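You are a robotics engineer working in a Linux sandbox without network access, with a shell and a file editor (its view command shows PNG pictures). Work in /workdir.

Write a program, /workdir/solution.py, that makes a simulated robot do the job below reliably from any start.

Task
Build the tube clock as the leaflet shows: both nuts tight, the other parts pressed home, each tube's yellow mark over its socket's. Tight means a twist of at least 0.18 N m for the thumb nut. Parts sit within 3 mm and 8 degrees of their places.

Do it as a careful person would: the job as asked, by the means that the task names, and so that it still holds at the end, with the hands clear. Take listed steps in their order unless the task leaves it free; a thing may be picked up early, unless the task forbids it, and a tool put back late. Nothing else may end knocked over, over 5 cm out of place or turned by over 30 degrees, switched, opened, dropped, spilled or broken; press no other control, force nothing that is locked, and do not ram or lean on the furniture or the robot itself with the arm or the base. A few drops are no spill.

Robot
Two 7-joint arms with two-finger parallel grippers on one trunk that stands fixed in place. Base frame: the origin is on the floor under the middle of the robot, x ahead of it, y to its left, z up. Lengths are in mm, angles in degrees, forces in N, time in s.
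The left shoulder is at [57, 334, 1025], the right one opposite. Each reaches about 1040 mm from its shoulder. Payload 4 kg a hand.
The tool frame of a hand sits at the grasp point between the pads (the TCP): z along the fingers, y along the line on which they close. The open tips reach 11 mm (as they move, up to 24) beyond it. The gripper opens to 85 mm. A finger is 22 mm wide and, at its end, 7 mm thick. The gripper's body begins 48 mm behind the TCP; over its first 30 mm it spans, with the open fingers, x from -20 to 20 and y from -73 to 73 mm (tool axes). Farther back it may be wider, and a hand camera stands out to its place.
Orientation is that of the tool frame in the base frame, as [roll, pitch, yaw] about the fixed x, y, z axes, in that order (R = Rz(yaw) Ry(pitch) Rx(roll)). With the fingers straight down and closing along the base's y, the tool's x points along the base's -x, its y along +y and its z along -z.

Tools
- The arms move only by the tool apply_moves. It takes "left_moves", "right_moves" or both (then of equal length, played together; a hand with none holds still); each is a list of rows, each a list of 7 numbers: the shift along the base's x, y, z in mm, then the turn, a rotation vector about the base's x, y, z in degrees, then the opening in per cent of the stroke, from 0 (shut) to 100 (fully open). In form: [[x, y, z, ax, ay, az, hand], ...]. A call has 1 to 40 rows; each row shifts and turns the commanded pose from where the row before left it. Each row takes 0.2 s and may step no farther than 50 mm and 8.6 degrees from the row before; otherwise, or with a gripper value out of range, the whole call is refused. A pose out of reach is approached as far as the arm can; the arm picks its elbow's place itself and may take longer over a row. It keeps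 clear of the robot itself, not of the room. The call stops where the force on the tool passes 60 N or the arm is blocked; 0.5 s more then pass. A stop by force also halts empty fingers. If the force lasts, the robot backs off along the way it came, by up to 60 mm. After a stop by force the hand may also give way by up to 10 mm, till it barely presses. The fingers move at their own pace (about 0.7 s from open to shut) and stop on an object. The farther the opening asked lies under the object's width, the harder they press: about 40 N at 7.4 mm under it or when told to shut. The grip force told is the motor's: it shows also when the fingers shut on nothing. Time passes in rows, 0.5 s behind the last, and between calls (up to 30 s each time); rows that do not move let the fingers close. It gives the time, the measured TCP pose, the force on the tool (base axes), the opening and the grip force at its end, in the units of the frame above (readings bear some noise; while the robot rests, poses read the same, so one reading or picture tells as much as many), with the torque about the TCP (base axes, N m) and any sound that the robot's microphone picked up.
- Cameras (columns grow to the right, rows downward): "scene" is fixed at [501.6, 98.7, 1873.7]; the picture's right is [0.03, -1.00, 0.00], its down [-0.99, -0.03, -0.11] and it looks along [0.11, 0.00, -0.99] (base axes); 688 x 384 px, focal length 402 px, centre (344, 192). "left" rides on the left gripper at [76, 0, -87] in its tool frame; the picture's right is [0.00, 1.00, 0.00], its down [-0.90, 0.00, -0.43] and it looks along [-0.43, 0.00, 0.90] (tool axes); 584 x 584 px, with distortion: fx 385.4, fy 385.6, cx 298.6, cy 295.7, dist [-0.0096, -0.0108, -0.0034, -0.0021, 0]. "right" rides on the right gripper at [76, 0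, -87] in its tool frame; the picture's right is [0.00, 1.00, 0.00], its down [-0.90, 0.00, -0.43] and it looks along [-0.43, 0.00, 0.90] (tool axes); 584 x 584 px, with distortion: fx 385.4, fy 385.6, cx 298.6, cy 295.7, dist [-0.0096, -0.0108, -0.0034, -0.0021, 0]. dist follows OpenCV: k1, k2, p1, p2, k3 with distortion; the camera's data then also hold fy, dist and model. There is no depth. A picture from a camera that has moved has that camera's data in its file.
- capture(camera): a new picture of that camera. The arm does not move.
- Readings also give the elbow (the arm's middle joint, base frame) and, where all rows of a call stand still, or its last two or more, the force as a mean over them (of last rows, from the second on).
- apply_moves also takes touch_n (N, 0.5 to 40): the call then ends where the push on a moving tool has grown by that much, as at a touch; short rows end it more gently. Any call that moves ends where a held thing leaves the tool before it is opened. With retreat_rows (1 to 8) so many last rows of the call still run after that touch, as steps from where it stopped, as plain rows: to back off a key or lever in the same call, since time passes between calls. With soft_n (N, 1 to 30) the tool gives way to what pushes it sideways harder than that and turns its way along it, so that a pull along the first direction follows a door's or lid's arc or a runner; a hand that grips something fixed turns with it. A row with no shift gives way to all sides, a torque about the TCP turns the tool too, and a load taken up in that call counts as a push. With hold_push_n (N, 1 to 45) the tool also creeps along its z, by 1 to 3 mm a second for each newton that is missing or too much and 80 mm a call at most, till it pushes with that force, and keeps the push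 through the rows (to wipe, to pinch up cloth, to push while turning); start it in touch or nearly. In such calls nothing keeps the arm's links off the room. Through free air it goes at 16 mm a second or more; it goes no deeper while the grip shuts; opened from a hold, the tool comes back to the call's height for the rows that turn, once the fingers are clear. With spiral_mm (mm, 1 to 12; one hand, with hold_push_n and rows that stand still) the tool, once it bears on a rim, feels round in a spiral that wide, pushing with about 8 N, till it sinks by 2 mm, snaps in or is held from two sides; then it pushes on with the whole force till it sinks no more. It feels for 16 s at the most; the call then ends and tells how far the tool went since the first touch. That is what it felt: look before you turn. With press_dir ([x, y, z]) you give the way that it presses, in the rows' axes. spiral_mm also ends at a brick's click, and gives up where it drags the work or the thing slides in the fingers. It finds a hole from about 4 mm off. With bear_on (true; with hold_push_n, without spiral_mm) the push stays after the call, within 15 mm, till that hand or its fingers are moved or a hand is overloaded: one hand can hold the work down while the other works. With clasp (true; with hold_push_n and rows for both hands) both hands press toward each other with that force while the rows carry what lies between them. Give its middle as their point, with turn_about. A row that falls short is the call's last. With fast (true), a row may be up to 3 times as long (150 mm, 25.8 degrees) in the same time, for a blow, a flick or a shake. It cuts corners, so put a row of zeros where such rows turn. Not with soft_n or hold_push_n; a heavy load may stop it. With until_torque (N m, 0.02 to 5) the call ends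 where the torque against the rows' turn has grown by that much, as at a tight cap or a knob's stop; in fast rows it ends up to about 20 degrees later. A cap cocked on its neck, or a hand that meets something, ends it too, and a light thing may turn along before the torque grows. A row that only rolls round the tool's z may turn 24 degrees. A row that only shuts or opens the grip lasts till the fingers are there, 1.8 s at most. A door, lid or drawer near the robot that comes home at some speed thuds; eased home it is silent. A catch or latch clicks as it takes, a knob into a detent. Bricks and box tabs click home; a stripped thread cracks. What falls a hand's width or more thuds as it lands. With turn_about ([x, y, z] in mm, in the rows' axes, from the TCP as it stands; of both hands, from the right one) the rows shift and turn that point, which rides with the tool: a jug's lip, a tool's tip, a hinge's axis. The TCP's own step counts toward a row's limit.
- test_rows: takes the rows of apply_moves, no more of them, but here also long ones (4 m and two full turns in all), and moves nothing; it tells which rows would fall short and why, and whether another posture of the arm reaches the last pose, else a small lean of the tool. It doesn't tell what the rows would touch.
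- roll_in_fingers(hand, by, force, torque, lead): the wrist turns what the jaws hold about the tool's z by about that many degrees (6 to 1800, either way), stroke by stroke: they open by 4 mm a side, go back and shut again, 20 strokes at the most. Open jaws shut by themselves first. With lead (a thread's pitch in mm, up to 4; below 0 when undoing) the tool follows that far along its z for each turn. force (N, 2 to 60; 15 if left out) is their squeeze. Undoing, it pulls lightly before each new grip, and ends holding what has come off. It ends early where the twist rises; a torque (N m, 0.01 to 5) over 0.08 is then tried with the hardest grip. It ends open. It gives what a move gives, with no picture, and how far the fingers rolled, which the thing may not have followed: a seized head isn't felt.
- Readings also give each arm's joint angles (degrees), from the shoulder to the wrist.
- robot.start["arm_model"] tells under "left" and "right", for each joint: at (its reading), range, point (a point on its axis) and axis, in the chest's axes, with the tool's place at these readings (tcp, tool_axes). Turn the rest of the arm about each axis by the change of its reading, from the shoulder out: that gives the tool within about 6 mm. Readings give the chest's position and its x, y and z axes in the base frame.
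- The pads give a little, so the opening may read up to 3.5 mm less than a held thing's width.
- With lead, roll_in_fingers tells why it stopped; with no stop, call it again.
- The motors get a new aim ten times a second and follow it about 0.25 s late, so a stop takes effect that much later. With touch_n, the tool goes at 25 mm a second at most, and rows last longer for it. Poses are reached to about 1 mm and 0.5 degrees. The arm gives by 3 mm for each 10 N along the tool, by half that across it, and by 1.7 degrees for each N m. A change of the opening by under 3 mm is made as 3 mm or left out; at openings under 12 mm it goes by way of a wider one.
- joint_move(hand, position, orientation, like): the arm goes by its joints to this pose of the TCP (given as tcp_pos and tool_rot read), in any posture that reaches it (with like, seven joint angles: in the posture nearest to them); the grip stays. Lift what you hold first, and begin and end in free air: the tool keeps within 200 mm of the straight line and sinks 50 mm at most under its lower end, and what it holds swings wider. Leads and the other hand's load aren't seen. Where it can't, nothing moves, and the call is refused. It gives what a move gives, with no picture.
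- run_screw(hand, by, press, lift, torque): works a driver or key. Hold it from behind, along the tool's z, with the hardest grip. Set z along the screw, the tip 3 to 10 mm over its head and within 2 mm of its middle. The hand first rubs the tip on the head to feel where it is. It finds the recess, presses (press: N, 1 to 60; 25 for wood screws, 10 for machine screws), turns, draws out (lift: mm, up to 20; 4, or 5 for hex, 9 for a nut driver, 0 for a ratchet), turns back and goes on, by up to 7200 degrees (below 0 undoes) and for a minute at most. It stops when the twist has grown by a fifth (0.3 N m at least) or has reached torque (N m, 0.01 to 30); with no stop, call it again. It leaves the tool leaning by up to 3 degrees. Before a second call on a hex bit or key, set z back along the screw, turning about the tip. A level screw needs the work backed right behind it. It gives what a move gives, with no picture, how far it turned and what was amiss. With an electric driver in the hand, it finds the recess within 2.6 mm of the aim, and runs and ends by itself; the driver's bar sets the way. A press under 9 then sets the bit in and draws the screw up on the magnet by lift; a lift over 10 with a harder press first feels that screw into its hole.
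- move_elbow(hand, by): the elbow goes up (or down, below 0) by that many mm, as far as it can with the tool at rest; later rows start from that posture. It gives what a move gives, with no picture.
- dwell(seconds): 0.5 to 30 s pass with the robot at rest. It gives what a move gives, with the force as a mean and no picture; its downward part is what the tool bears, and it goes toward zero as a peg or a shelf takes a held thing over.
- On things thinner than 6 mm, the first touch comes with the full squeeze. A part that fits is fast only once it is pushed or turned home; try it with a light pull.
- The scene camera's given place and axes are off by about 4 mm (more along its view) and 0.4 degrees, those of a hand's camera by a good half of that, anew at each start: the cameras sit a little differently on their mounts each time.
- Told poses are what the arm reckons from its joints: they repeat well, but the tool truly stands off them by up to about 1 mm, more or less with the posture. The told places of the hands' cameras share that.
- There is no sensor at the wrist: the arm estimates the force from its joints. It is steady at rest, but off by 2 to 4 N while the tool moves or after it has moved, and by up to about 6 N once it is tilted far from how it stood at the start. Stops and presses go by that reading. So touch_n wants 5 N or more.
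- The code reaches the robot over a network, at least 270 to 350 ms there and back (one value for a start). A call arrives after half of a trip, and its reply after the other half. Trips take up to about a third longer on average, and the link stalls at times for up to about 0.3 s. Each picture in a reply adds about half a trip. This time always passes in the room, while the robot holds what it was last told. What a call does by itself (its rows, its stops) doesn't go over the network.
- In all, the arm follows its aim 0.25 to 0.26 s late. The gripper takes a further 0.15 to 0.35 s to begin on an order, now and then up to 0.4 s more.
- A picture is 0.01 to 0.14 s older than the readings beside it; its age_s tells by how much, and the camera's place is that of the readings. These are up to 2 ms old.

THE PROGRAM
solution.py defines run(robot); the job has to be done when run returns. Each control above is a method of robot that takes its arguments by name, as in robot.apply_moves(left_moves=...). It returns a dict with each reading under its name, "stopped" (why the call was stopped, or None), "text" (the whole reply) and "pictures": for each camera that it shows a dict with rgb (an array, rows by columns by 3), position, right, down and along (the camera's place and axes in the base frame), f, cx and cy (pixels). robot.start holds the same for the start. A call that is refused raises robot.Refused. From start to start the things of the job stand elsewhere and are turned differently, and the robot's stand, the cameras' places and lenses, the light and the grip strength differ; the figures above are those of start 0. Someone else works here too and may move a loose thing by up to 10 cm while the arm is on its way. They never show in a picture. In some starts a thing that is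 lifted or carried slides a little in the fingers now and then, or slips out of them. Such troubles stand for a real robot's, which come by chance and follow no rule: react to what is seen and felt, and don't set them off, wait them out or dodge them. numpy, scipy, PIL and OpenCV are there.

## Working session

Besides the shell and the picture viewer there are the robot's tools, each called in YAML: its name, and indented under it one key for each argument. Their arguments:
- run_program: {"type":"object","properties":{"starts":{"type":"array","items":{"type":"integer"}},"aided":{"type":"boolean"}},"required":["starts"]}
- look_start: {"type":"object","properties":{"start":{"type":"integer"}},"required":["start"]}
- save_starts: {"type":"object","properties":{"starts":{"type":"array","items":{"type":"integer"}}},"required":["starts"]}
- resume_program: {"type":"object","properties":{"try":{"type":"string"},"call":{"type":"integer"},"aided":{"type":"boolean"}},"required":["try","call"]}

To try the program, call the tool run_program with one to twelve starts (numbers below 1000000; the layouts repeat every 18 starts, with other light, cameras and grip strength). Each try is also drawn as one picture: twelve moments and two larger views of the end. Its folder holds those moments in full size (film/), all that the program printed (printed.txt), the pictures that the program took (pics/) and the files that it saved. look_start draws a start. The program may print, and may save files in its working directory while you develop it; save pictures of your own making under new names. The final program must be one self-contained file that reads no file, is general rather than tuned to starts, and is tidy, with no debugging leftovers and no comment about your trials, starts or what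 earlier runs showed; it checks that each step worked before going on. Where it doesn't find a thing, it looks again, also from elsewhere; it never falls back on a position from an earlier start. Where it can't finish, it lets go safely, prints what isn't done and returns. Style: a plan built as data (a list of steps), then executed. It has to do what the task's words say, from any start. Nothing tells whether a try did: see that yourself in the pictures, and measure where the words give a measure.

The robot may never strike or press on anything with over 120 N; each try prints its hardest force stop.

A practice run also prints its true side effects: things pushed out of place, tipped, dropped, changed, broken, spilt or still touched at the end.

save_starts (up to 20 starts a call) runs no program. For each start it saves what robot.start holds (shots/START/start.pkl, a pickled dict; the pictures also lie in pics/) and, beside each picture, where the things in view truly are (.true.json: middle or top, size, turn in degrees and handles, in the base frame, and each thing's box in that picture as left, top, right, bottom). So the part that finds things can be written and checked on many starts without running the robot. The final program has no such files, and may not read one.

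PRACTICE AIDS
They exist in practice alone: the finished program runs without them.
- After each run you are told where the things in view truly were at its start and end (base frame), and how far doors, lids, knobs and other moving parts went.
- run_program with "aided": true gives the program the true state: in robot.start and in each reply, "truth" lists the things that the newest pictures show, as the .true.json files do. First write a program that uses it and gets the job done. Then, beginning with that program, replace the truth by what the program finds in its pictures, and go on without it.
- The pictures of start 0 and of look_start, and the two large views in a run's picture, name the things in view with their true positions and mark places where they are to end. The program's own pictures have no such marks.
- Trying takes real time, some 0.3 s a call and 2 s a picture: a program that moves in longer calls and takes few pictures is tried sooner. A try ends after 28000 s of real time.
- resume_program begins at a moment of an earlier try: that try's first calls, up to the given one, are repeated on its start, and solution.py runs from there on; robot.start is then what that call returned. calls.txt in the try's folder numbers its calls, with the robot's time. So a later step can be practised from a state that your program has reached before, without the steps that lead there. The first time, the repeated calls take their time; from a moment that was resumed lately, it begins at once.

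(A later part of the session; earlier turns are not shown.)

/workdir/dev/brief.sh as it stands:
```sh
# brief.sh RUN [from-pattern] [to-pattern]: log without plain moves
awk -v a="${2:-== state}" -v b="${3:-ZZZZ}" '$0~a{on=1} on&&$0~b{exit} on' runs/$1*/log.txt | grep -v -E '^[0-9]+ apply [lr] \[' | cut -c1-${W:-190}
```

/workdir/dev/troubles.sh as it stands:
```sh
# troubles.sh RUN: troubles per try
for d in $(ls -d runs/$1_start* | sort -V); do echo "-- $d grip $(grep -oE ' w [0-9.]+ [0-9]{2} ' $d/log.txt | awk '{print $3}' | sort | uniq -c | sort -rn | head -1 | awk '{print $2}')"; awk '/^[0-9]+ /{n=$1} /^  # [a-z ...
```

```bash
cd /workdir; bash dev/troubles.sh 027; for s in 5 7 10; do echo "--- $s"; grep -A7 "hold_push_n=8 " runs/027_start$s/log.txt | cut -c1-150 | head -7; done; W=170 bash dev/brief.sh 027_start5 "== state.*redo" "== state.*survey" | head -90
```

```text
-- runs/027_start5 grip 26
  140 thumb nut 2: the base isn't where it was
-- runs/027_start7 grip 25
  156 thumb nut 1: the nut isn't fast
  175 thumb nut 2: the nut lies where the fingers can't get at it x4
-- runs/027_start10 grip 23
  152 thumb nut 1: the base isn't where it was
  162 thumb nut 1: the nut isn't fast
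  189 thumb nut 2: the left arm was stopped on its way: stopped in row 15 (left hand): the arm w
  192 thumb nut 2: the left arm was stopped on its way: stopped in row 2 (left hand): the arm wa x3
  227 knob 1: the knob isn't where it was
  269 knob 1: the clock's base isn't in view x3
--- 5
53 apply r hold_push_n=8 press_dir=[0, 0, -1] [738.5, 44.5, 834.6] F [-2.0, 0.0, 6.6] M [-0.48, -0.04, -0.03] w 48.0 26 J [-1, 25, -29, 74, -102] t 11
54 apply r [709.1, 41.6, 834.6] F [6.5, -1.3, 2.2] w 48.0 26 J [-2, 43, -29, 64, -98] t 124
55 apply r [709.2, 41.6, 834.6] F [-0.1, -0.7, 4.7] w 48.0 26 J [-2, 43, -29, 64, -98] t 125
56 apply r [708.9, 41.4, 834.2] F [-1.1, -0.4, 2.4] w 55.7 0 J [-2, 43, -29, 64, -98] t 127
57 apply r [709.2, 41.3, 858.4] F [-1.4, 0.2, 0.3] w 55.7 0 J [-2, 41, -29, 67, -99] t 128
  base 58 [ 1.1  1.7 -0.2 -0.3] 0.73 [684.5  48.9 761.8] [[684.0, 49.0]]
  watch 59 [ 0.2  0.7  0.3 -0.1  0.  -0.1]
--- 7
53 apply r hold_push_n=8 press_dir=[0, 0, -1] [738.8, 45.4, 832.8] F [-3.2, -2.5, 5.8] M [0.01, -0.02, 0.01] w 48.0 25 J [0, 27, -30, 72, -101] t 120
54 apply r [710.5, 43.0, 832.5] F [6.0, -1.8, 1.8] w 48.0 25 J [-1, 43, -30, 63, -98] t 124
55 apply r [702.7, 42.9, 832.4] F [7.3, -0.9, 2.5] w 48.0 25 J [-2, 46, -30, 62, -97] t 126
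56 apply r [702.8, 42.9, 832.4] F [-0.8, -1.6, 4.5] w 48.0 24 J [-2, 46, -30, 62, -97] t 127
57 apply r [702.7, 42.9, 832.4] F [-1.1, -0.9, 1.2] w 55.8 0 J [-2, 46, -30, 62, -97] t 129
58 apply r [702.1, 42.5, 853.1] F [2.3, -1.7, 0.4] w 55.8 0 J [-1, 45, -30, 64, -98] t 131
  base 59 [ 1.4  1.4  0.  -0.9] 0.78 [677.5  49.3 762.2] []
--- 10
53 apply r hold_push_n=8 press_dir=[0, 0, -1] [739.6, 44.2, 833.1] F [-1.6, 2.9, 6.2] M [-0.44, -0.07, 0.04] w 48.0 23 J [1, 26, -31, 74, -100] t 124
54 apply r [711.1, 41.5, 832.7] F [6.9, 2.3, 1.1] w 48.0 23 J [0, 42, -32, 65, -96] t 129
55 apply r [703.9, 41.6, 832.7] F [8.2, 2.6, 2.0] w 48.0 22 J [0, 45, -32, 63, -95] t 130
56 apply r [703.9, 41.6, 832.6] F [0.1, 2.7, 3.3] w 48.0 23 J [0, 45, -32, 64, -95] t 132
57 apply r [703.9, 41.6, 832.6] F [-0.8, 2.9, -1.4] w 55.7 0 J [0, 45, -32, 63, -95] t 135
58 apply r [703.7, 41.3, 852.7] F [-0.9, 3.1, -0.4] w 55.7 0 J [0, 43, -31, 66, -97] t 136
  base 59 [1.4 0.8 0.1 0.2] 0.71 [678.5  48.4 762.2] []
== state 89 redo real 951
  locate 96 nut 135 [-0.2 -0.1 -0.4  0.  -0.   2.1] 0.93 err [ 0.2 -0.2 -0.7] tilt 0/0 3s
  pick 0.0 left tilt 0 w 25.6 gape 16.0 flaw 0.0 0s
  locate 98 nut 8 [ 0.2 -0.2  0.5 -0.   0.1  3. ] 0.94 err [ 0.4 -0.4 -0.2] tilt 0/0 0s
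  pick 0.0 left tilt 0 w 25.6 gape 16.0 flaw 0.0 0s
  locate 100 nut 8 [ -0.1   0.2  -0.   -0.    0.  -90.9] 0.87 err [ 0.3 -0.2 -0.3] tilt 0/0 1s
  pick 0.0 left tilt 0 w 25.6 gape 16.0 flaw 0.0 0s
102 apply l touch_n=8 [711.9, 156.9, 852.2] F [1.3, 1.4, 0.6] M [-0.06, 0.18, -0.05] w 41.9 0 J [2, 42, -1, 78, -24] t 402
103 roll_ l by=-360 lead=-1.0 force=45 [711.1, 156.8, 852.7] F [1.1, 0.2, 1.0] M [0.25, 0.3, -0.07] w 38.4 0 J [2, 42, -1, 77, -22] t 452
    > fingers rolled: -360.0
    > strokes: 5
104 roll_ l by=-1800 lead=-1.0 force=20 [711.4, 157.0, 855.6] F [1.2, 0.2, 0.3] M [0.05, 0.17, -0.16] w 38.4 0 J [28, 42, -25, 80, -163] t 528
    > fingers rolled: -870.0
    > strokes: 6
105 roll_ l by=-1800 lead=-1.0 force=20 [711.4, 157.0, 858.3] F [1.0, 0.1, 0.0] M [0.17, 0.24, -0.05] w 38.4 0 J [28, 43, -25, 79, -162] t 598
    > fingers rolled: -720.0
    > strokes: 5
106 roll_ l by=-1800 lead=-1.0 force=20 [711.1, 156.7, 863.9] F [-0.3, -0.5, -1.8] M [0.26, 0.13, -0.13] w 25.3 26 J [29, 42, -25, 81, -162] t 633
    > fingers rolled: -360.0
    > strokes: 3
    > stopped: it has come off its thread and is still held
  grasp [109] [ -1.2   0.  -10.3   0.    2.9  -0. ] 0.91 err [ 1.  -0.7 -1.3] tilt 0/3 0s
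  move seat
  post True az 90 dip 21 far 305
  base 112 [-0.3  0.   0.1 -0.2] 0.91 [685.  49. 762.] []
  watch 113 [ 0.6 -0.6  1.1 -0.1 -0.2  0.1]
  grasp [112, 113] [ 1.5 -0.1 -2.1  0.2 -0.1 -0. ] 0.71 err [-0.2 -0.2  0.9] tilt 3/0 0s
114 apply l touch_n=10 [711.7, 157.3, 874.0] F [0.5, -0.6, 0.8] M [0.19, 0.12, -0.05] w 25.3 26 J [-13, 37, 14, 83, 75] t 651
  base 115 [ 0.2  0.2 -0.1  0. ] 0.9 [685.2  49.1 761.9] []
  watch 116 [ 0.5 -0.3  0.9 -0.  -0.2  0.1]
  grasp [115, 116] [ 0.4  0.  -0.3  0.1  0.8 -0. ] 0.66 err [ 0.5 -0.5  0.5] tilt 3/1 0s
117 apply l touch_n=10 [711.2, 155.7, 867.4] F [1.2, -0.6, 1.2] M [0.21, 0.24, -0.06] w 25.3 26 J [-12, 38, 14, 82, 74] t 653
  base 118 [-0.1 -0.1 -0.   0. ] 0.91 [685.1  49.1 761.9] []
  watch 119 [ 0.7 -0.3  0.9 -0.  -0.2  0.1]
  grasp [118, 119] [-0.2 -0.   0.2  0.2 -0.5 -0. ] 0.72 err [ 0.6 -0.3 -0.1] tilt 4/0 0s
120 apply l touch_n=7 [711.1, 155.8, 858.6] F [0.7, -1.3, 1.2] M [0.22, 0.34, 0.03] w 25.3 26 J [-12, 39, 14, 81, 74] t 659
    > stopped in row 16 (left hand): TOUCH
  # touch [-0.4 -0.3  7.5 -0.1 -0.1 -0. ]
121 roll_ l by=1800 lead=1.0 torque=0.3 force=20 [711.3, 156.1, 856.9] F [0.6, 0.7, 0.4] M [0.05, 0.26, -0.08] w 38.4 0 J [-27, 38, 27, 83, 160] t 721
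    > fingers rolled: 810.0
    > strokes: 6
  # rolled 810.0 5.9
122 roll_ l by=1800 lead=1.0 torque=0.3 force=20 [710.8, 157.3, 855.6] F [0.1, 0.0, -0.2] M [0.2, 0.14, -0.06] w 38.4 0 J [-27, 39, 27, 82, 160] t 794
    > fingers rolled: 900.0
    > strokes: 6
  # rolled 1710.0 4.6
123 roll_ l by=1800 lead=1.0 torque=0.3 force=20 [710.8, 157.5, 855.7] F [1.0, -0.5, 0.4] M [0.19, 0.16, -0.06] w 38.7 0 J [-7, 41, 8, 79, 48] t 847
    > fingers rolled: 476.0
    > strokes: 5
    > stopped: the twist at the wrist rose to the torque asked for
  # rolled 2186.0 4.6
  base 126 [-0.4  0.6  0.   0.1] 0.86 [684.7  49.7 761.9] []
  watch 127 [ 0.2 -0.2  0.6  0.  -0.2  0.1]
  # confirm [ 0.2 -0.8  1.2 -1.3 -0.3  0.1] 0.95 True
== state 128 nut 2 real 2208
  pick 0.8 right tilt 7 w 25.6 gape 16.0 flaw 0.0 0s
  locate 131 nut 8 [  -0.6    4.    -0.3    2.5    4.5 -156.7] 1.14 err [-0.4  1.1  0.2] tilt 0/10 0s
  pick 1.1 right tilt 10 w 25.6 gape 16.0 flaw 0.0 0s
  locate 133 nut 8 [  0.1  -1.9  -0.3  -9.3   2.8 -31. ] 0.81 err [-0.4  0.3 -0. ] tilt 0/3 1s
  pick 1.1 right tilt 3 w 25.6 gape 16.0 flaw 0.0 0s
135 apply r touch_n=8 [559.8, -274.1, 787.1] F [-0.3, -0.3, 2.4] M [-0.08, -0.07, 0.21] w 41.3 0 J [13, 92, -15, 47, -66] t 871
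  grasp [138] [-0.   0.1 -0.   0.   0.  -0. ] 0.47 err [-0.9  0.8  0.5] tilt 0/3 0s
  move seat
  post True az -105 dip 21 far 265
  # thumb nut 2: the base isn't where it was
  locate 148 base 135 [ 40.  -60.6   0.1  -0.1   0.1  -8.1] 0.9  2s
  move seat
  post True az -90 dip 22 far 230
  base 152 [ 0.3  0.5 -0.1  0. ] 0.88 [685.   49.6 762. ] []
  watch 153 [ 0.6  0.2  0.3 -0.   0.  -0. ]
  grasp [152, 153] [ 1.3 -0.2 -0.4 -0.   5.  -0. ] 0.86 err [ 0.7  0.4 -0.1] tilt 3/5 0s
154 apply r touch_n=10 [708.8, -57.9, 871.1] F [-0.2, -0.3, 1.0] M [0.02, -0.05, 0.13] w 25.9 26 J [-30, 33, 32, 83, 121] t 924
  base 155 [-0.3 -0.1 -0.1 -0. ] 0.9 [684.7  49.5 761.9] [[684.0, 49.0]]
  watch 156 [ 0.3  0.2  0.3 -0.   0.  -0. ]
  grasp [155, 156] [ 0.2 -0.  -0.2 -0.   1.3 -0. ] 0.73 err [-0.1  0.6 -0.4] tilt 3/1 0s
157 apply r touch_n=10 [708.7, -58.3, 865.8] F [-0.2, 0.5, 0.5] M [-0.12, -0.01, 0.34] w 25.9 26 J [-30, 37, 32, 80, 120] t 926
  base 158 [ 0.  -0.2  0.1  0. ] 0.91 [684.7  49.3 762. ] [[684.0, 49.0]]
  watch 159 [ 0.4 -0.   0.5  0.   0.  -0. ]
  grasp [158, 159] [-1.5  0.   1.7  0.1 -2.1  0. ] 0.84 err [ 1.4 -0.3 -0.9] tilt 4/2 0s
160 apply r touch_n=10 [710.0, -58.1, 868.2] F [-1.2, 0.0, -0.3] M [-0.05, -0.04, 0.05] w 25.9 26 J [-30, 33, 31, 83, 122] t 929
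  base 161 [ 0. -0.  0. -0.] 0.92 [684.7  49.3 762. ] [[684.0, 49.0]]
  watch 162 [ 0.4 -0.   0.4 -0.  -0.  -0. ]
  grasp [161, 162] [ 1.5 -0.1 -1.7  0.   2.   0. ] 0.74 err [-0.1  0.4 -0.2] tilt 2/2 0s
163 apply r touch_n=10 [708.3, -58.1, 866.4] F [-0.4, 0.2, -0.1] M [0.08, -0.06, 0.16] w 25.9 25 J [-30, 36, 32, 81, 120] t 932
164 apply r touch_n=7 [708.6, -58.0, 855.4] F [-0.7, -0.9, 0.6] M [0.18, -0.16, 0.05] w 25.6 26 J [-30, 37, 32, 79, 120] t 935
    > stopped in row 12 (right hand): TOUCH
  # touch [-0.8  0.   5.8 -0.3  0.3  0.3]
165 roll_ r by=1800 lead=1.0 torque=0.3 force=20 [709.6, -57.7, 851.0] F [0.3, -0.6, 0.8] M [0.2, 0.09, 0.06] w 38.4 0 J [24, 38, -17, 77, -152] t 1002
    > fingers rolled: 1010.0
    > strokes: 6
```

```bash
cd /workdir && W=170 bash dev/brief.sh 027_start7 "== state.*nut 1" "== state.*nut 2" | grep -v "^  base\|^  watch\|strokes\|^  pick\|touch_n=10\|^  File\|^    [a-z~^]" | head -70; W=170 bash dev/brief.sh 027_start10 "== state.*nut 1" "== state.*nut 2" | grep -v "^  watch\|strokes\|^  pick\|touch_n=10\|^  File\|^    [a-z~^]"| head -100
```

```text
== state 61 nut 1 real 313
  locate 63 nut 8 [ -2.5  -1.2  -0.  -11.3   7.4  69.1] 1.0 err [-0.6 -0.5  0.5] tilt 0/0 1s
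  locate 65 nut 8 [ 0.1 -0.2 -0.2  0.   0.   3.4] 0.93 err [-0.5 -0.7  0.3] tilt 0/0 1s
67 apply r touch_n=8 [703.1, -124.5, 789.0] F [0.5, -1.1, 0.1] M [0.22, 0.09, 0.18] w 41.7 0 J [-19, 56, 13, 59, 40] t 148
  grasp [70] [-0.1 -0.1 -0.   0.   0.1 -0. ] 0.68 err [-0.4  0.2  0.2] tilt 0/0 0s
  move lay down
  grasp [72] [ 0.   0.   0.   0.   0.1 -0. ] 0.62 err [ 0.1 -0.3  0.8] tilt 0/0 0s
73 apply r touch_n=8 [597.1, -141.7, 794.5] F [1.6, -0.1, -0.9] M [-0.04, 0.26, -0.01] w 25.4 25 J [-23, 83, 16, 46, 47] t 157
74 apply r touch_n=5 [597.6, -141.7, 789.0] F [-0.2, -0.9, -0.7] M [0.03, 0.08, 0.04] w 25.4 25 J [-23, 83, 16, 46, 47] t 159
    > stopped in row 7 (right hand): TOUCH
  locate 80 nut 135 [-0.1  0.2 -0.  -0.  -0.1  1.8] 0.94 err [-0.1  0.2  0.5] tilt 0/0 3s
  locate 83 nut 8 [ 0.6  0.7 -0.   0.   0.   2. ] 0.93 err [0.5 0.9 0.5] tilt 0/0 0s
  locate 85 nut 8 [  0.2  -0.3   0.   -0.    0.  -16.7] 0.84 err [0.8 0.6 0.5] tilt 0/0 1s
87 apply l touch_n=8 [599.7, -140.0, 789.8] F [-0.2, -0.5, 0.1] M [0.03, 0.05, 0.29] w 41.3 0 J [-56, 23, 54, 87, 141] t 186
  grasp [90] [0.2 0.  0.2 0.  0.2 0. ] 0.87 err [ 0.7  0.5 -0.6] tilt 1/0 0s
  move seat
  post True az 105 dip 33 far 268
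  grasp [94, 95] [ 0.8 -0.1 -0.4  0.1  3.3 -0. ] 0.73 err [ 0.5 -0.  -0.4] tilt 0/3 0s
  grasp [97, 98] [-0.1 -0.1 -0.1  0.2 -1.3 -0. ] 0.79 err [0.4 0.  0.1] tilt 4/1 0s
  grasp [100, 101] [ 0.2 -0.  -0.1  0.   0.9 -0. ] 0.75 err [ 0.1 -0.1  0.2] tilt 2/1 0s
102 apply l touch_n=7 [705.2, 156.9, 857.2] F [0.6, 0.3, 0.0] M [-0.02, 0.24, 0.28] w 25.4 25 J [-23, 48, 18, 73, -137] t 215
    > stopped in row 17 (left hand): TOUCH
  # touch [-0.6 -0.1  6.6 -0.   0.1 -0.1]
103 roll_ l by=1800 lead=1.0 torque=0.3 force=20 [704.8, 157.5, 853.1] F [-2.1, -0.3, -0.6] M [-0.06, -0.16, 0.27] w 38.2 0 J [-38, 47, 32, 76, 168] t 281
    > fingers rolled: 1030.0
  # rolled 1030.0 2.6
104 roll_ l by=1800 lead=1.0 torque=0.3 force=20 [705.6, 157.7, 850.4] F [1.2, -0.2, 0.7] M [-0.08, 0.38, 0.38] w 38.2 0 J [-34, 45, 29, 77, 160] t 353
    > fingers rolled: 890.0
  # rolled 1920.0 -0.1
105 roll_ l by=1800 lead=1.0 torque=0.3 force=20 [705.4, 157.5, 850.0] F [-3.0, 0.0, -2.2] M [-0.17, -0.35, 0.28] w 38.2 0 J [-6, 46, 3, 74, 23] t 392
    > fingers rolled: 245.0
    > stopped: the twist at the wrist rose to the torque asked for
  # rolled 2220.0 -0.5
  # confirm [ 0.3 -0.8  1.5 -1.4 -0.2  0.2] 0.97 True
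== state 110 redo real 922
  locate 117 nut 135 [-0.  -0.  -0.3  0.  -0.   1.4] 0.86 err [ 0.2  0.4 -0.6] tilt 0/0 3s
  locate 119 nut 8 [ 0.1 -0.1  0.3  0.   0.1 -2.5] 0.84 err [ 0.3  0.3 -0.3] tilt 0/0 0s
  locate 121 nut 8 [-0.4 -0.5  0.2 -0.   0.  52.4] 0.94 err [-0.1 -0.2 -0.2] tilt 0/0 1s
123 apply l touch_n=8 [705.2, 157.1, 852.7] F [-1.7, -0.2, 1.7] M [-0.1, -0.16, 0.29] w 41.3 0 J [-2, 45, 2, 75, -16] t 424
124 roll_ l by=-360 lead=-1.0 force=45 [705.1, 156.9, 853.9] F [0.3, 0.5, -1.7] M [-0.08, 0.12, 0.19] w 38.2 0 J [-1, 46, 1, 75, -15] t 472
    > fingers rolled: -360.0
125 roll_ l by=-1800 lead=-1.0 force=20 [705.3, 156.5, 857.3] F [-3.2, 1.0, -1.4] M [-0.18, -0.31, 0.19] w 38.2 0 J [30, 45, -26, 79, -163] t 549
    > fingers rolled: -880.0
126 roll_ l by=-1800 lead=-1.0 force=20 [705.3, 156.8, 859.4] F [-0.9, 1.5, -1.9] M [-0.36, 0.03, 0.1] w 38.2 0 J [29, 44, -25, 80, -163] t 619
    > fingers rolled: -720.0
127 roll_ l by=-1800 lead=-1.0 force=20 [704.8, 156.9, 865.6] F [-0.3, 0.9, -1.8] M [-0.06, 0.03, 0.15] w 25.4 25 J [29, 44, -25, 81, -163] t 654
    > fingers rolled: -360.0
    > stopped: it has come off its thread and is still held
  grasp [130] [-1.5 -0.  -9.9 -0.   2.9 -0. ] 0.94 err [ 1.3  0.1 -1.7] tilt 0/3 0s
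  move seat
  post True az 90 dip 21 far 305
  grasp [133, 134] [ 2.2  0.  -2.8 -0.1  1.   0. ] 0.83 err [-0.3  0.1  0.9] tilt 3/1 0s
  grasp [136, 137] [ 0.   0.  -0.1 -0.  -0.4  0. ] 0.81 err [ 0.3 -0.1  0.2] tilt 4/0 0s
  grasp [139, 140] [-0.1  0.   0.2 -0.1  0.2  0. ] 0.8 err [0.3 0.2 0.9] tilt 4/0 0s
141 apply l touch_n=7 [705.6, 156.3, 866.5] F [-0.9, 1.2, -1.5] M [-0.23, -0.03, 0.29] w 25.4 25 J [-12, 41, 15, 81, 69] t 678
    > stopped in row 9 (left hand): TOUCH
  # touch [ 0.3 -0.3 13.8  0.   0.1 -0.1]
142 apply l hold_push_n=10 press_dir=[0, 0, -1] spiral_mm=2 [702.7, 156.3, 860.2] F [-0.3, 2.0, -1.0] M [-0.47, 0.05, 0.18] w 25.4 25 J [-13, 43, 15, 78, 69] t 682
    > the left tool went since the first touch: [-2.9, -0.3, -6.2]
    > stopped in row 2 (left hand): it sank and bears again, or is held from two sides; the commanded pose is now the measured one
  # spiral [-2.5 -0.4  7.5 -0.1 -0.2 -0.2]
143 roll_ l by=1800 lead=1.0 torque=0.3 force=20 [702.2, 156.8, 860.1] F [-0.5, 0.1, -0.3] M [0.02, -0.06, 0.18] w 38.2 0 J [-29, 43, 29, 81, 163] t 744
    > fingers rolled: 820.0
  # rolled 820.0 7.5
144 roll_ l by=1800 lead=1.0 torque=0.3 force=20 [702.6, 156.7, 859.3] F [-0.2, -0.7, -1.9] M [0.0, 0.07, 0.23] w 38.2 0 J [-28, 43, 28, 80, 154] t 818
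    > fingers rolled: 890.0
  # rolled 1710.0 6.7
145 roll_ l by=1800 lead=1.0 torque=0.3 force=20 [702.8, 156.4, 860.3] F [-1.2, -1.2, -0.9] M [0.1, -0.06, 0.19] w 38.2 0 J [-6, 43, 8, 78, 38] t 884
    > fingers rolled: 531.0
  # rolled 2241.0 7.6
== state 61 nut 1 real 316
  locate 63 nut 8 [   1.9    1.    -0.9   -8.5  -13.9 -139.9] 1.09 err [-0.9 -0.7  0.6] tilt 0/0 0s
  locate 65 nut 8 [ 0.   0.1 -0.3  0.  -0.1  4.6] 0.86 err [-0.9 -0.6  0.3] tilt 0/0 1s
67 apply r touch_n=8 [696.3, -273.5, 789.0] F [0.2, 0.6, 1.7] M [-0.1, -0.02, -0.01] w 41.5 0 J [-10, 59, 10, 62, 26] t 154
  grasp [70] [ 0.  -0.   0.1  0.   0.1 -0. ] 0.88 err [-1.5 -0.1  0.5] tilt 0/0 0s
  move lay down
  grasp [72] [ 0.   0.   0.   0.   0.1 -0. ] 0.77 err [-0.1 -0.6 -0.4] tilt 0/0 0s
73 apply r touch_n=8 [598.6, -116.1, 795.0] F [0.2, -0.3, 1.5] M [0.02, 0.08, 0.01] w 25.9 23 J [-18, 74, 18, 56, 41] t 164
74 apply r touch_n=5 [598.6, -115.9, 789.1] F [-0.9, 0.5, 2.0] M [-0.17, -0.1, -0.05] w 25.9 23 J [-18, 74, 18, 55, 41] t 167
    > stopped in row 7 (right hand): TOUCH
  locate 80 nut 135 [ 0.2  0.3 -0.  -0.  -0.   3.5] 0.85 err [-0.8 -0.7  0.5] tilt 0/0 2s
  locate 83 nut 8 [0.8 0.8 0.  0.  0.  0.3] 1.04 err [0.1 0.1 0.5] tilt 0/0 0s
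  locate 85 nut 8 [ -0.   -0.   -0.1  -0.   -0.  -46.7] 0.93 err [0.1 0.1 0.4] tilt 0/0 1s
87 apply l touch_n=8 [598.2, -115.7, 790.5] F [0.1, -0.2, 0.5] M [-0.1, -0.19, -0.09] w 41.3 0 J [-2, 34, 2, 76, 33] t 194
  grasp [90] [-0.4 -0.  -0.3 -0.   0.1  0. ] 0.68 err [ 0.4 -0.2  0.2] tilt 1/0 0s
  move seat
  post True az 105 dip 33 far 268
  base 93 [ 0.8 -0.4 -0.4 -0. ] 0.91 [679.3  48.  761.9] []
  grasp [93, 94] [ 0.3 -0.1 -0.5 -0.1  0.9  0. ] 0.8 err [-0.   0.2  0. ] tilt 1/1 0s
  base 96 [-0.   0.5  0.   0. ] 0.88 [679.3  48.4 761.9] []
  grasp [96, 97] [ 0.1 -0.   0.1 -0.1  0.9  0. ] 0.81 err [ 0.4 -0.3  0.5] tilt 2/1 0s
  base 99 [ 0.  -0.2  0.  -0. ] 0.89 [679.3  48.2 761.9] []
  grasp [99, 100] [-0.2  0.   0.2 -0.2 -0.3  0. ] 0.79 err [ 0.2 -0.5  0.5] tilt 2/0 0s
101 apply l touch_n=7 [704.2, 157.2, 859.3] F [-0.1, 1.3, 0.2] M [-0.45, -0.01, 0.09] w 25.9 23 J [30, 47, -28, 78, -117] t 220
    > stopped in row 17 (left hand): TOUCH
  # touch [-0.7 -0.1  6.9 -0.2 -0.1 -0.1]
102 roll_ l by=1800 lead=1.0 torque=0.3 force=20 [703.8, 157.0, 856.6] F [-0.5, -0.6, 0.1] M [-0.04, -0.11, 0.05] w 39.6 0 J [-31, 44, 26, 78, 159] t 286
    > fingers rolled: 1020.0
  # rolled 1020.0 4.2
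103 roll_ l by=1800 lead=1.0 torque=0.3 force=20 [705.2, 157.6, 854.2] F [-1.5, -0.3, -0.2] M [-0.19, -0.19, -0.02] w 38.4 0 J [-31, 42, 26, 80, 159] t 346
    > fingers rolled: 720.0
  # rolled 1740.0 1.8
104 roll_ l by=1800 lead=1.0 torque=0.3 force=20 [704.4, 156.8, 852.8] F [1.7, -1.1, -1.1] M [-0.18, 0.26, -0.04] w 38.4 0 J [10, 45, -10, 76, -49] t 435
    > fingers rolled: 656.0
  # rolled 2396.0 0.4
105 roll_ l by=1800 lead=1.0 torque=0.3 force=20 [704.0, 156.8, 853.0] F [1.1, 0.0, -0.7] M [-0.02, 0.19, -0.09] w 38.4 0 J [9, 45, -9, 76, -45] t 447
    > fingers rolled: 2.0
    > stopped: the twist at the wrist rose to the torque asked for
  # rolled 2696.0 0.6
  base 108 [-0.1  0.6  0.1  0. ] 0.71 [679.2  48.8 762. ] []
  # confirm [ 0.5  0.3  1.2  0.  -0.8  0.1] 0.87 True
== state 110 redo real 1074
  locate 117 nut 135 [-0.   0.5  0.2 -0.  -0.1  2. ] 0.62 err [0.9 0.3 0.1] tilt 0/0 3s
  locate 119 nut 8 [-0.3 -0.1 -0.2  0.   0.1 -7.7] 0.88 err [ 0.6  0.3 -0.1] tilt 0/0 0s
  locate 121 nut 8 [ 0.  -0.   0.  -0.  -0.   5.8] 0.84 err [ 0.7  0.2 -0.1] tilt 0/0 1s
123 apply l touch_n=8 [704.1, 156.2, 851.8] F [-2.4, -1.4, -1.8] M [0.06, -0.47, 0.01] w 42.0 0 J [-3, 45, 3, 75, -11] t 482
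124 roll_ l by=-360 lead=-1.0 force=45 [704.6, 156.9, 853.3] F [0.7, -1.0, -1.3] M [0.03, 0.03, -0.01] w 39.6 0 J [-2, 45, 2, 75, -10] t 532
    > fingers rolled: -360.0
125 roll_ l by=-1800 lead=-1.0 force=20 [704.2, 156.7, 856.0] F [-1.3, -0.2, 0.0] M [-0.19, -0.08, -0.04] w 38.4 0 J [29, 46, -25, 78, -157] t 607
    > fingers rolled: -880.0
126 roll_ l by=-1800 lead=-1.0 force=20 [704.1, 156.8, 858.8] F [0.2, 1.5, -0.9] M [-0.39, -0.06, 0.03] w 38.4 0 J [29, 46, -25, 78, -158] t 677
    > fingers rolled: -720.0
127 roll_ l by=-1800 lead=-1.0 force=20 [704.3, 157.0, 864.9] F [-2.0, 0.0, -1.7] M [-0.33, -0.41, -0.14] w 25.2 23 J [29, 45, -25, 79, -158] t 712
    > fingers rolled: -360.0
    > stopped: it has come off its thread and is still held
  grasp [130] [ -0.9  -0.  -10.1  -0.    2.9  -0. ] 0.79 err [ 1.2 -0.2 -2.3] tilt 1/3 0s
  move seat
  post True az 120 dip 33 far 268
  base 133 [ 0.1 -0.1 -0.1  0. ] 0.89 [679.2  48.7 761.9] []
  grasp [133, 134] [ 0.9 -0.1 -1.7 -0.  -2.3 -0. ] 0.82 err [ 0.7 -0.2 -0.1] tilt 3/2 0s
  base 136 [-0.3  0.   0.   0. ] 0.91 [679.   48.8 761.9] []
  grasp [136, 137] [ 0.1 -0.  -0.1  0.  -0.1  0. ] 0.76 err [-0.1 -0.2  0.2] tilt 2/0 0s
  base 139 [ 0.2 -0.  -0.  -0. ] 0.91 [679.2  48.8 761.9] []
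  grasp [139, 140] [-0.1  0.   0.1 -0.   0.  -0. ] 0.78 err [ 0.1 -0.3  0.1] tilt 1/0 0s
141 apply l touch_n=7 [704.4, 157.2, 859.6] F [-0.7, -1.5, 1.0] M [0.1, -0.11, -0.05] w 25.2 23 J [22, 45, -19, 78, -122] t 733
    > stopped in row 15 (left hand): TOUCH
  # touch [-0.5  0.1  6.8  0.1  0.1  0. ]
142 roll_ l by=1800 lead=1.0 torque=0.3 force=20 [704.7, 157.1, 857.1] F [-1.8, -0.7, -0.7] M [0.0, -0.35, -0.06] w 38.4 0 J [-31, 42, 28, 80, 159] t 798
    > fingers rolled: 1020.0
  # rolled 1020.0 4.3
143 roll_ l by=1800 lead=1.0 torque=0.3 force=20 [704.3, 157.0, 853.9] F [0.2, 0.9, 0.8] M [-0.22, -0.02, -0.02] w 38.4 0 J [-30, 42, 26, 80, 159] t 871
    > fingers rolled: 900.0
  # rolled 1920.0 1.1
144 roll_ l by=1800 lead=1.0 torque=0.3 force=20 [702.9, 158.5, 853.3] F [-0.6, -1.1, -1.3] M [-0.07, -0.31, -0.02] w 38.4 0 J [-95, 41, 87, 101, 175] t 933
    > fingers rolled: 420.0
  # rolled 2340.0 0.5
145 roll_ l by=1800 lead=1.0 torque=0.3 force=20 [703.3, 159.5, 853.1] F [-0.6, -0.9, -0.2] M [-0.09, -0.07, -0.12] w 0.0 18 J [-73, 43, 66, 91, -4] t 952
    > fingers rolled: 0.0
    > stopped: the grip shut on nothing
  # rolled 2640.0 0.3
146 roll_ l by=1800 lead=1.0 torque=0.3 force=20 [703.3, 159.5, 853.1] F [-0.5, -0.9, -0.3] M [-0.09, -0.07, -0.12] w 0.0 19 J [-73, 43, 66, 91, -4] t 954
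    > fingers rolled: 0.0
    > stopped: the jaws are shut, and hold nothing
  # rolled 2940.0 0.3
147 roll_ l by=1800 lead=1.0 torque=0.3 force=20 [703.3, 159.5, 853.1] F [-0.5, -0.9, -0.3] M [-0.1, -0.08, -0.14] w 0.0 19 J [-73, 43, 66, 91, -4] t 956
    > fingers rolled: 0.0
    > stopped: the jaws are shut, and hold nothing
  # rolled 3240.0 0.3
148 roll_ l by=1800 lead=1.0 torque=0.3 force=20 [703.3, 159.5, 853.1] F [-0.5, -1.0, -0.2] M [-0.08, -0.05, -0.13] w 0.0 19 J [-73, 43, 66, 91, -4] t 959
    > fingers rolled: 0.0
    > stopped: the jaws are shut, and hold nothing
  # rolled 3540.0 0.3
149 roll_ l by=1800 lead=1.0 torque=0.3 force=20 [703.3, 159.5, 853.1] F [-0.5, -1.0, -0.2] M [-0.08, -0.08, -0.13] w 0.0 18 J [-73, 43, 66, 91, -4] t 961
    > fingers rolled: 0.0
    > stopped: the jaws are shut, and hold nothing
  # rolled 3840.0 0.3
150 roll_ l by=1800 lead=1.0 torque=0.3 force=20 [703.3, 159.5, 853.1] F [-0.5, -1.0, -0.2] M [-0.09, -0.06, -0.15] w 0.0 19 J [-73, 43, 66, 91, -4] t 964
    > fingers rolled: 0.0
    > stopped: the jaws are shut, and hold nothing
  # rolled 4140.0 0.3
```

```bash
cd /workdir && sed -n '/^143 roll/,/^193 /p' runs/027_start10/log.txt | grep -v "^14[6-9]\|^  File\|^    [a-z~^]\|jaws are\|rolled" | cut -c1-200 | head -70; sed -n '/^145 roll/,/^160 /p' runs/027_start7/log.txt | grep -v "^  File\|^    [a-z~^]" | cut -c1-200 | head -40; ls runs/027_start10/film
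```

```text
143 roll_ l by=1800 lead=1.0 torque=0.3 force=20 [704.3, 157.0, 853.9] F [0.2, 0.9, 0.8] M [-0.22, -0.02, -0.02] w 38.4 0 J [-30, 42, 26, 80, 159] t 871
    > strokes: 6
144 roll_ l by=1800 lead=1.0 torque=0.3 force=20 [702.9, 158.5, 853.3] F [-0.6, -1.1, -1.3] M [-0.07, -0.31, -0.02] w 38.4 0 J [-95, 41, 87, 101, 175] t 933
    > strokes: 6
145 roll_ l by=1800 lead=1.0 torque=0.3 force=20 [703.3, 159.5, 853.1] F [-0.6, -0.9, -0.2] M [-0.09, -0.07, -0.12] w 0.0 18 J [-73, 43, 66, 91, -4] t 952
    > strokes: 0
    > stopped: the grip shut on nothing
    > strokes: 0
    > strokes: 0
    > strokes: 0
    > strokes: 0
150 roll_ l by=1800 lead=1.0 torque=0.3 force=20 [703.3, 159.5, 853.1] F [-0.5, -1.0, -0.2] M [-0.09, -0.06, -0.15] w 0.0 19 J [-73, 43, 66, 91, -4] t 964
    > strokes: 0
151 apply l [703.3, 159.5, 853.1] F [-0.4, -1.0, -0.2] w 32.9 0 J [-73, 43, 66, 91, -4] t 965
152 apply l [702.9, 159.8, 878.6] F [-1.2, 0.8, -0.4] w 32.9 0 J [-73, 41, 65, 93, -2] t 967
  # thumb nut 1: the base isn't where it was
154 apply l [702.7, 158.9, 888.3] F [-0.5, -0.5, 1.0] w 32.9 0 J [-73, 40, 64, 94, -2] t 969
155 apply r [742.5, 30.1, 942.3] F [-1.5, 5.7, -1.6] w 85.2 0 J [-13, 38, -53, 73, 24] t 970
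156 apply r [419.6, -481.9, 1059.9] F [0.6, 0.8, 0.1] w 85.2 0 J [12, 92, -2, 77, 26] t 974
157 apply l [418.8, 479.0, 1060.6] F [0.3, 1.8, -0.4] w 84.7 0 J [-99, 90, 44, 96, -24] t 977
158 apply l [617.0, 2.7, 952.1] F [0.4, 0.6, 1.3] w 84.7 0 J [-63, 70, 65, 75, -70] t 980
160 apply l [617.7, 93.7, 952.9] F [0.9, -0.9, 2.9] w 84.7 0 J [-66, 82, 64, 69, -68] t 982
  locate 161 base 135 [10.3 -4.4 -0.1 -0.  -0.1 -5.2] 0.85  2s
162 apply l [718.9, 189.6, 914.1] F [1.7, 0.9, 0.4] w 84.7 0 J [-72, 56, 42, 71, -76] t 988
  post True az -105 dip 47 far 201
  base 163 [ 0.1  0.2  0.1 -0.1] 0.83 [689.6  44.5 761.9] []
  # confirm [-0.5 -0.9 -0.5  1.  -0.2  0.1] 0.92 False
  # thumb nut 1: the nut isn't fast
164 apply l [719.2, 188.8, 923.5] F [0.2, -1.3, -0.9] w 84.7 0 J [-72, 55, 41, 72, -76] t 990
165 apply r [420.3, -480.3, 1069.2] F [0.0, -0.1, -0.4] w 85.2 0 J [12, 90, -2, 79, 25] t 991
166 apply l [420.7, 479.1, 1060.5] F [-0.2, 0.6, 0.0] w 84.7 0 J [-100, 90, 44, 97, -24] t 995
167 apply l [664.4, 104.9, 904.1] F [-0.8, 1.7, 1.1] w 84.7 0 J [-67, 78, 72, 69, -66] t 999
169 apply l [663.4, 193.2, 902.2] F [0.1, -0.6, 1.3] w 84.7 0 J [-69, 85, 71, 65, -61] t 1001
  locate 170 nut 135 [-0.4  0.   0.1  0.  -0.1 -8.4] 0.7 err [-0.2  0.7 -0.2] tilt 0/0 3s
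  pick 0.0 left tilt 0 w 25.6 gape 16.0 flaw 0.0 0s
171 apply l [684.9, 151.7, 945.8] F [-0.3, -1.0, 0.3] w 70.8 0 J [-68, 40, 57, 97, -33] t 1006
  locate 172 nut 8 [ 0.1 -0.2  0.  -0.   0.1 14.6] 0.82 err [-0.1  0.5 -0.2] tilt 0/0 0s
  pick 0.0 left tilt 0 w 25.6 gape 16.0 flaw 0.0 0s
173 apply l [724.0, 148.3, 895.5] F [-0.1, -1.8, 0.6] w 70.8 0 J [-64, 27, 59, 96, -26] t 1008
  locate 174 nut 8 [-0.2 -0.2 -0.1  0.  -0.   0.4] 0.84 err [-0.3  0.4 -0.2] tilt 0/0 1s
  pick 0.0 left tilt 0 w 25.6 gape 16.0 flaw 0.0 0s
175 apply l [724.4, 147.4, 875.7] F [0.5, -0.5, -1.1] w 42.0 0 J [-67, 31, 61, 94, -28] t 1012
176 apply l touch_n=8 [724.0, 147.3, 850.3] F [-1.8, -1.4, 0.2] M [0.03, -0.26, -0.07] w 42.0 0 J [-66, 34, 61, 91, -29] t 1014
177 roll_ l by=-360 lead=-1.0 force=45 [724.9, 149.6, 851.9] F [0.4, 0.6, 0.4] M [-0.31, 0.05, 0.04] w 38.4 0 J [-36, 34, 33, 84, -21] t 1063
    > strokes: 5
178 roll_ l by=-1800 lead=-1.0 force=20 [724.8, 149.2, 854.2] F [-0.8, -1.1, 0.7] M [-0.12, -0.18, -0.04] w 38.4 0 J [14, 38, -13, 80, -145] t 1139
    > strokes: 6
Traceback (most recent call last):
<run_path>.Abort: time

179 apply l [419.5, 480.8, 1059.3] F [1.1, -0.9, -0.6] w 41.3 0 J [-11, 91, 2, 77, 21] t 1144
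== state 179 nut 2 real 2580
  pick 21.3 left tilt 24 w 25.6 gape 10.0 flaw 0.0 0s
  pick 0.5 left tilt 0 w 25.6 gape 16.0 flaw 0.0 0s
180 apply l [716.1, 111.5, 942.4] F [-0.2, 0.0, -0.5] w 71.3 0 J [19, 16, -17, 100, -102] t 1147
  locate 181 nut 8 [ 1.5 -2.1 -0.3 -4.4 -3.6 -0.2] 0.91 err [ 0.7 -1.1 -4.6] tilt 0/6 0s
  pick 1.0 left tilt 6 w 25.6 gape 16.0 flaw 0.0 0s
182 apply l [723.8, 148.1, 897.5] F [-0.3, 0.9, 1.9] w 71.3 0 J [17, 42, -18, 78, -93] t 1150
  locate 183 nut 8 [-1.7  0.7  2.6  0.9  5.6 -0.6] 0.86 err [-0.2 -0.6 -2. ] tilt 0/4 1s
  pick 0.9 left tilt 4 w 25.6 gape 16.0 flaw 0.0 0s
184 apply l [725.5, 149.0, 877.9] F [0.4, 0.2, 0.0] w 41.3 0 J [17, 29, -19, 88, -95] t 1153
185 apply l touch_n=8 [726.1, 148.8, 852.6] F [-1.3, 0.0, 1.4] M [-0.22, -0.14, 0.13] w 41.3 0 J [16, 32, -19, 85, -94] t 1155
186 apply l [725.1, 149.0, 853.3] F [-3.5, 0.7, 2.4] w 25.9 23 J [16, 32, -19, 85, -94] t 1156
187 apply l [725.6, 147.8, 880.9] F [-2.1, -2.9, -8.7] w 25.9 23 J [16, 29, -19, 89, -95] t 1158
145 roll_ l by=1800 lead=1.0 torque=0.3 force=20 [702.8, 156.4, 860.3] F [-1.2, -1.2, -0.9] M [0.1, -0.06, 0.19] w 38.2 0 J [-6, 43, 8, 78, 38] t 884
    > fingers rolled: 531.0
    > strokes: 6
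  # rolled 2241.0 7.6
146 roll_ l by=1800 lead=1.0 torque=0.3 force=20 [702.2, 156.7, 864.8] F [0.4, -1.8, -0.9] M [0.44, 0.28, 0.17] w 0.0 20 J [25, 44, -18, 79, -116] t 921
    > fingers rolled: 190.0
    > strokes: 3
    > stopped: the grip shut on nothing
  # rolled 2541.0 12.2
147 roll_ l by=1800 lead=1.0 torque=0.3 force=20 [702.2, 156.5, 864.8] F [0.4, -2.2, -1.3] M [0.43, 0.27, 0.17] w 0.0 20 J [25, 44, -18, 79, -116] t 923
    > fingers rolled: 0.0
    > strokes: 0
    > stopped: the jaws are shut, and hold nothing
  # rolled 2841.0 12.2
148 roll_ l by=1800 lead=1.0 torque=0.3 force=20 [702.2, 156.5, 864.8] F [0.4, -2.2, -1.4] M [0.43, 0.27, 0.15] w 0.0 20 J [25, 44, -18, 79, -116] t 926
    > fingers rolled: 0.0
    > strokes: 0
    > stopped: the jaws are shut, and hold nothing
  # rolled 3141.0 12.2
149 roll_ l by=1800 lead=1.0 torque=0.3 force=20 [702.2, 156.5, 864.8] F [0.4, -2.2, -1.4] M [0.46, 0.27, 0.17] w 0.0 20 J [25, 44, -18, 79, -116] t 928
    > fingers rolled: 0.0
    > strokes: 0
    > stopped: the jaws are shut, and hold nothing
  # rolled 3441.0 12.2
150 roll_ l by=1800 lead=1.0 torque=0.3 force=20 [702.2, 156.5, 864.8] F [0.4, -2.1, -1.4] M [0.42, 0.25, 0.17] w 0.0 20 J [25, 44, -18, 79, -116] t 930
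    > fingers rolled: 0.0
    > strokes: 0
    > stopped: the jaws are shut, and hold nothing
  # rolled 3741.0 12.2
151 roll_ l by=1800 lead=1.0 torque=0.3 force=20 [702.2, 156.5, 864.8] F [0.4, -2.1, -1.4] M [0.42, 0.26, 0.18] w 0.0 20 J [25, 44, -18, 79, -116] t 932
    > fingers rolled: 0.0
    > strokes: 0
    > stopped: the jaws are shut, and hold nothing
  # rolled 4041.0 12.2
152 apply l [702.1, 156.6, 864.7] F [0.3, -2.2, -1.4] w 32.8 0 J [25, 44, -18, 79, -116] t 934
153 apply l [702.0, 156.0, 889.6] F [0.1, -1.4, -2.8] w 32.8 0 J [25, 42, -18, 82, -117] t 935
  base 154 [-1.  -0.  -0.   0.7] 0.87 [677.2  50.1 762. ] []
  watch 155 [ 1.3 -0.3  0.6 -0.1 -0.1  0.1]
  # confirm [-0.1  0.2  1.1 -0.5 -0.3 -0.1] 0.94 False
156 apply r [420.8, -478.8, 1059.4] F [0.4, 1.4, -0.9] w 84.6 0 J [11, 92, -2, 77, 25] t 941
00_0s.png
01_22s.png
02_47s.png
03_104s.png
04_138s.png
05_176s.png
06_209s.png
07_435s.png
08_677s.png
09_933s.png
10_1199s.png
11_1412s.png
```

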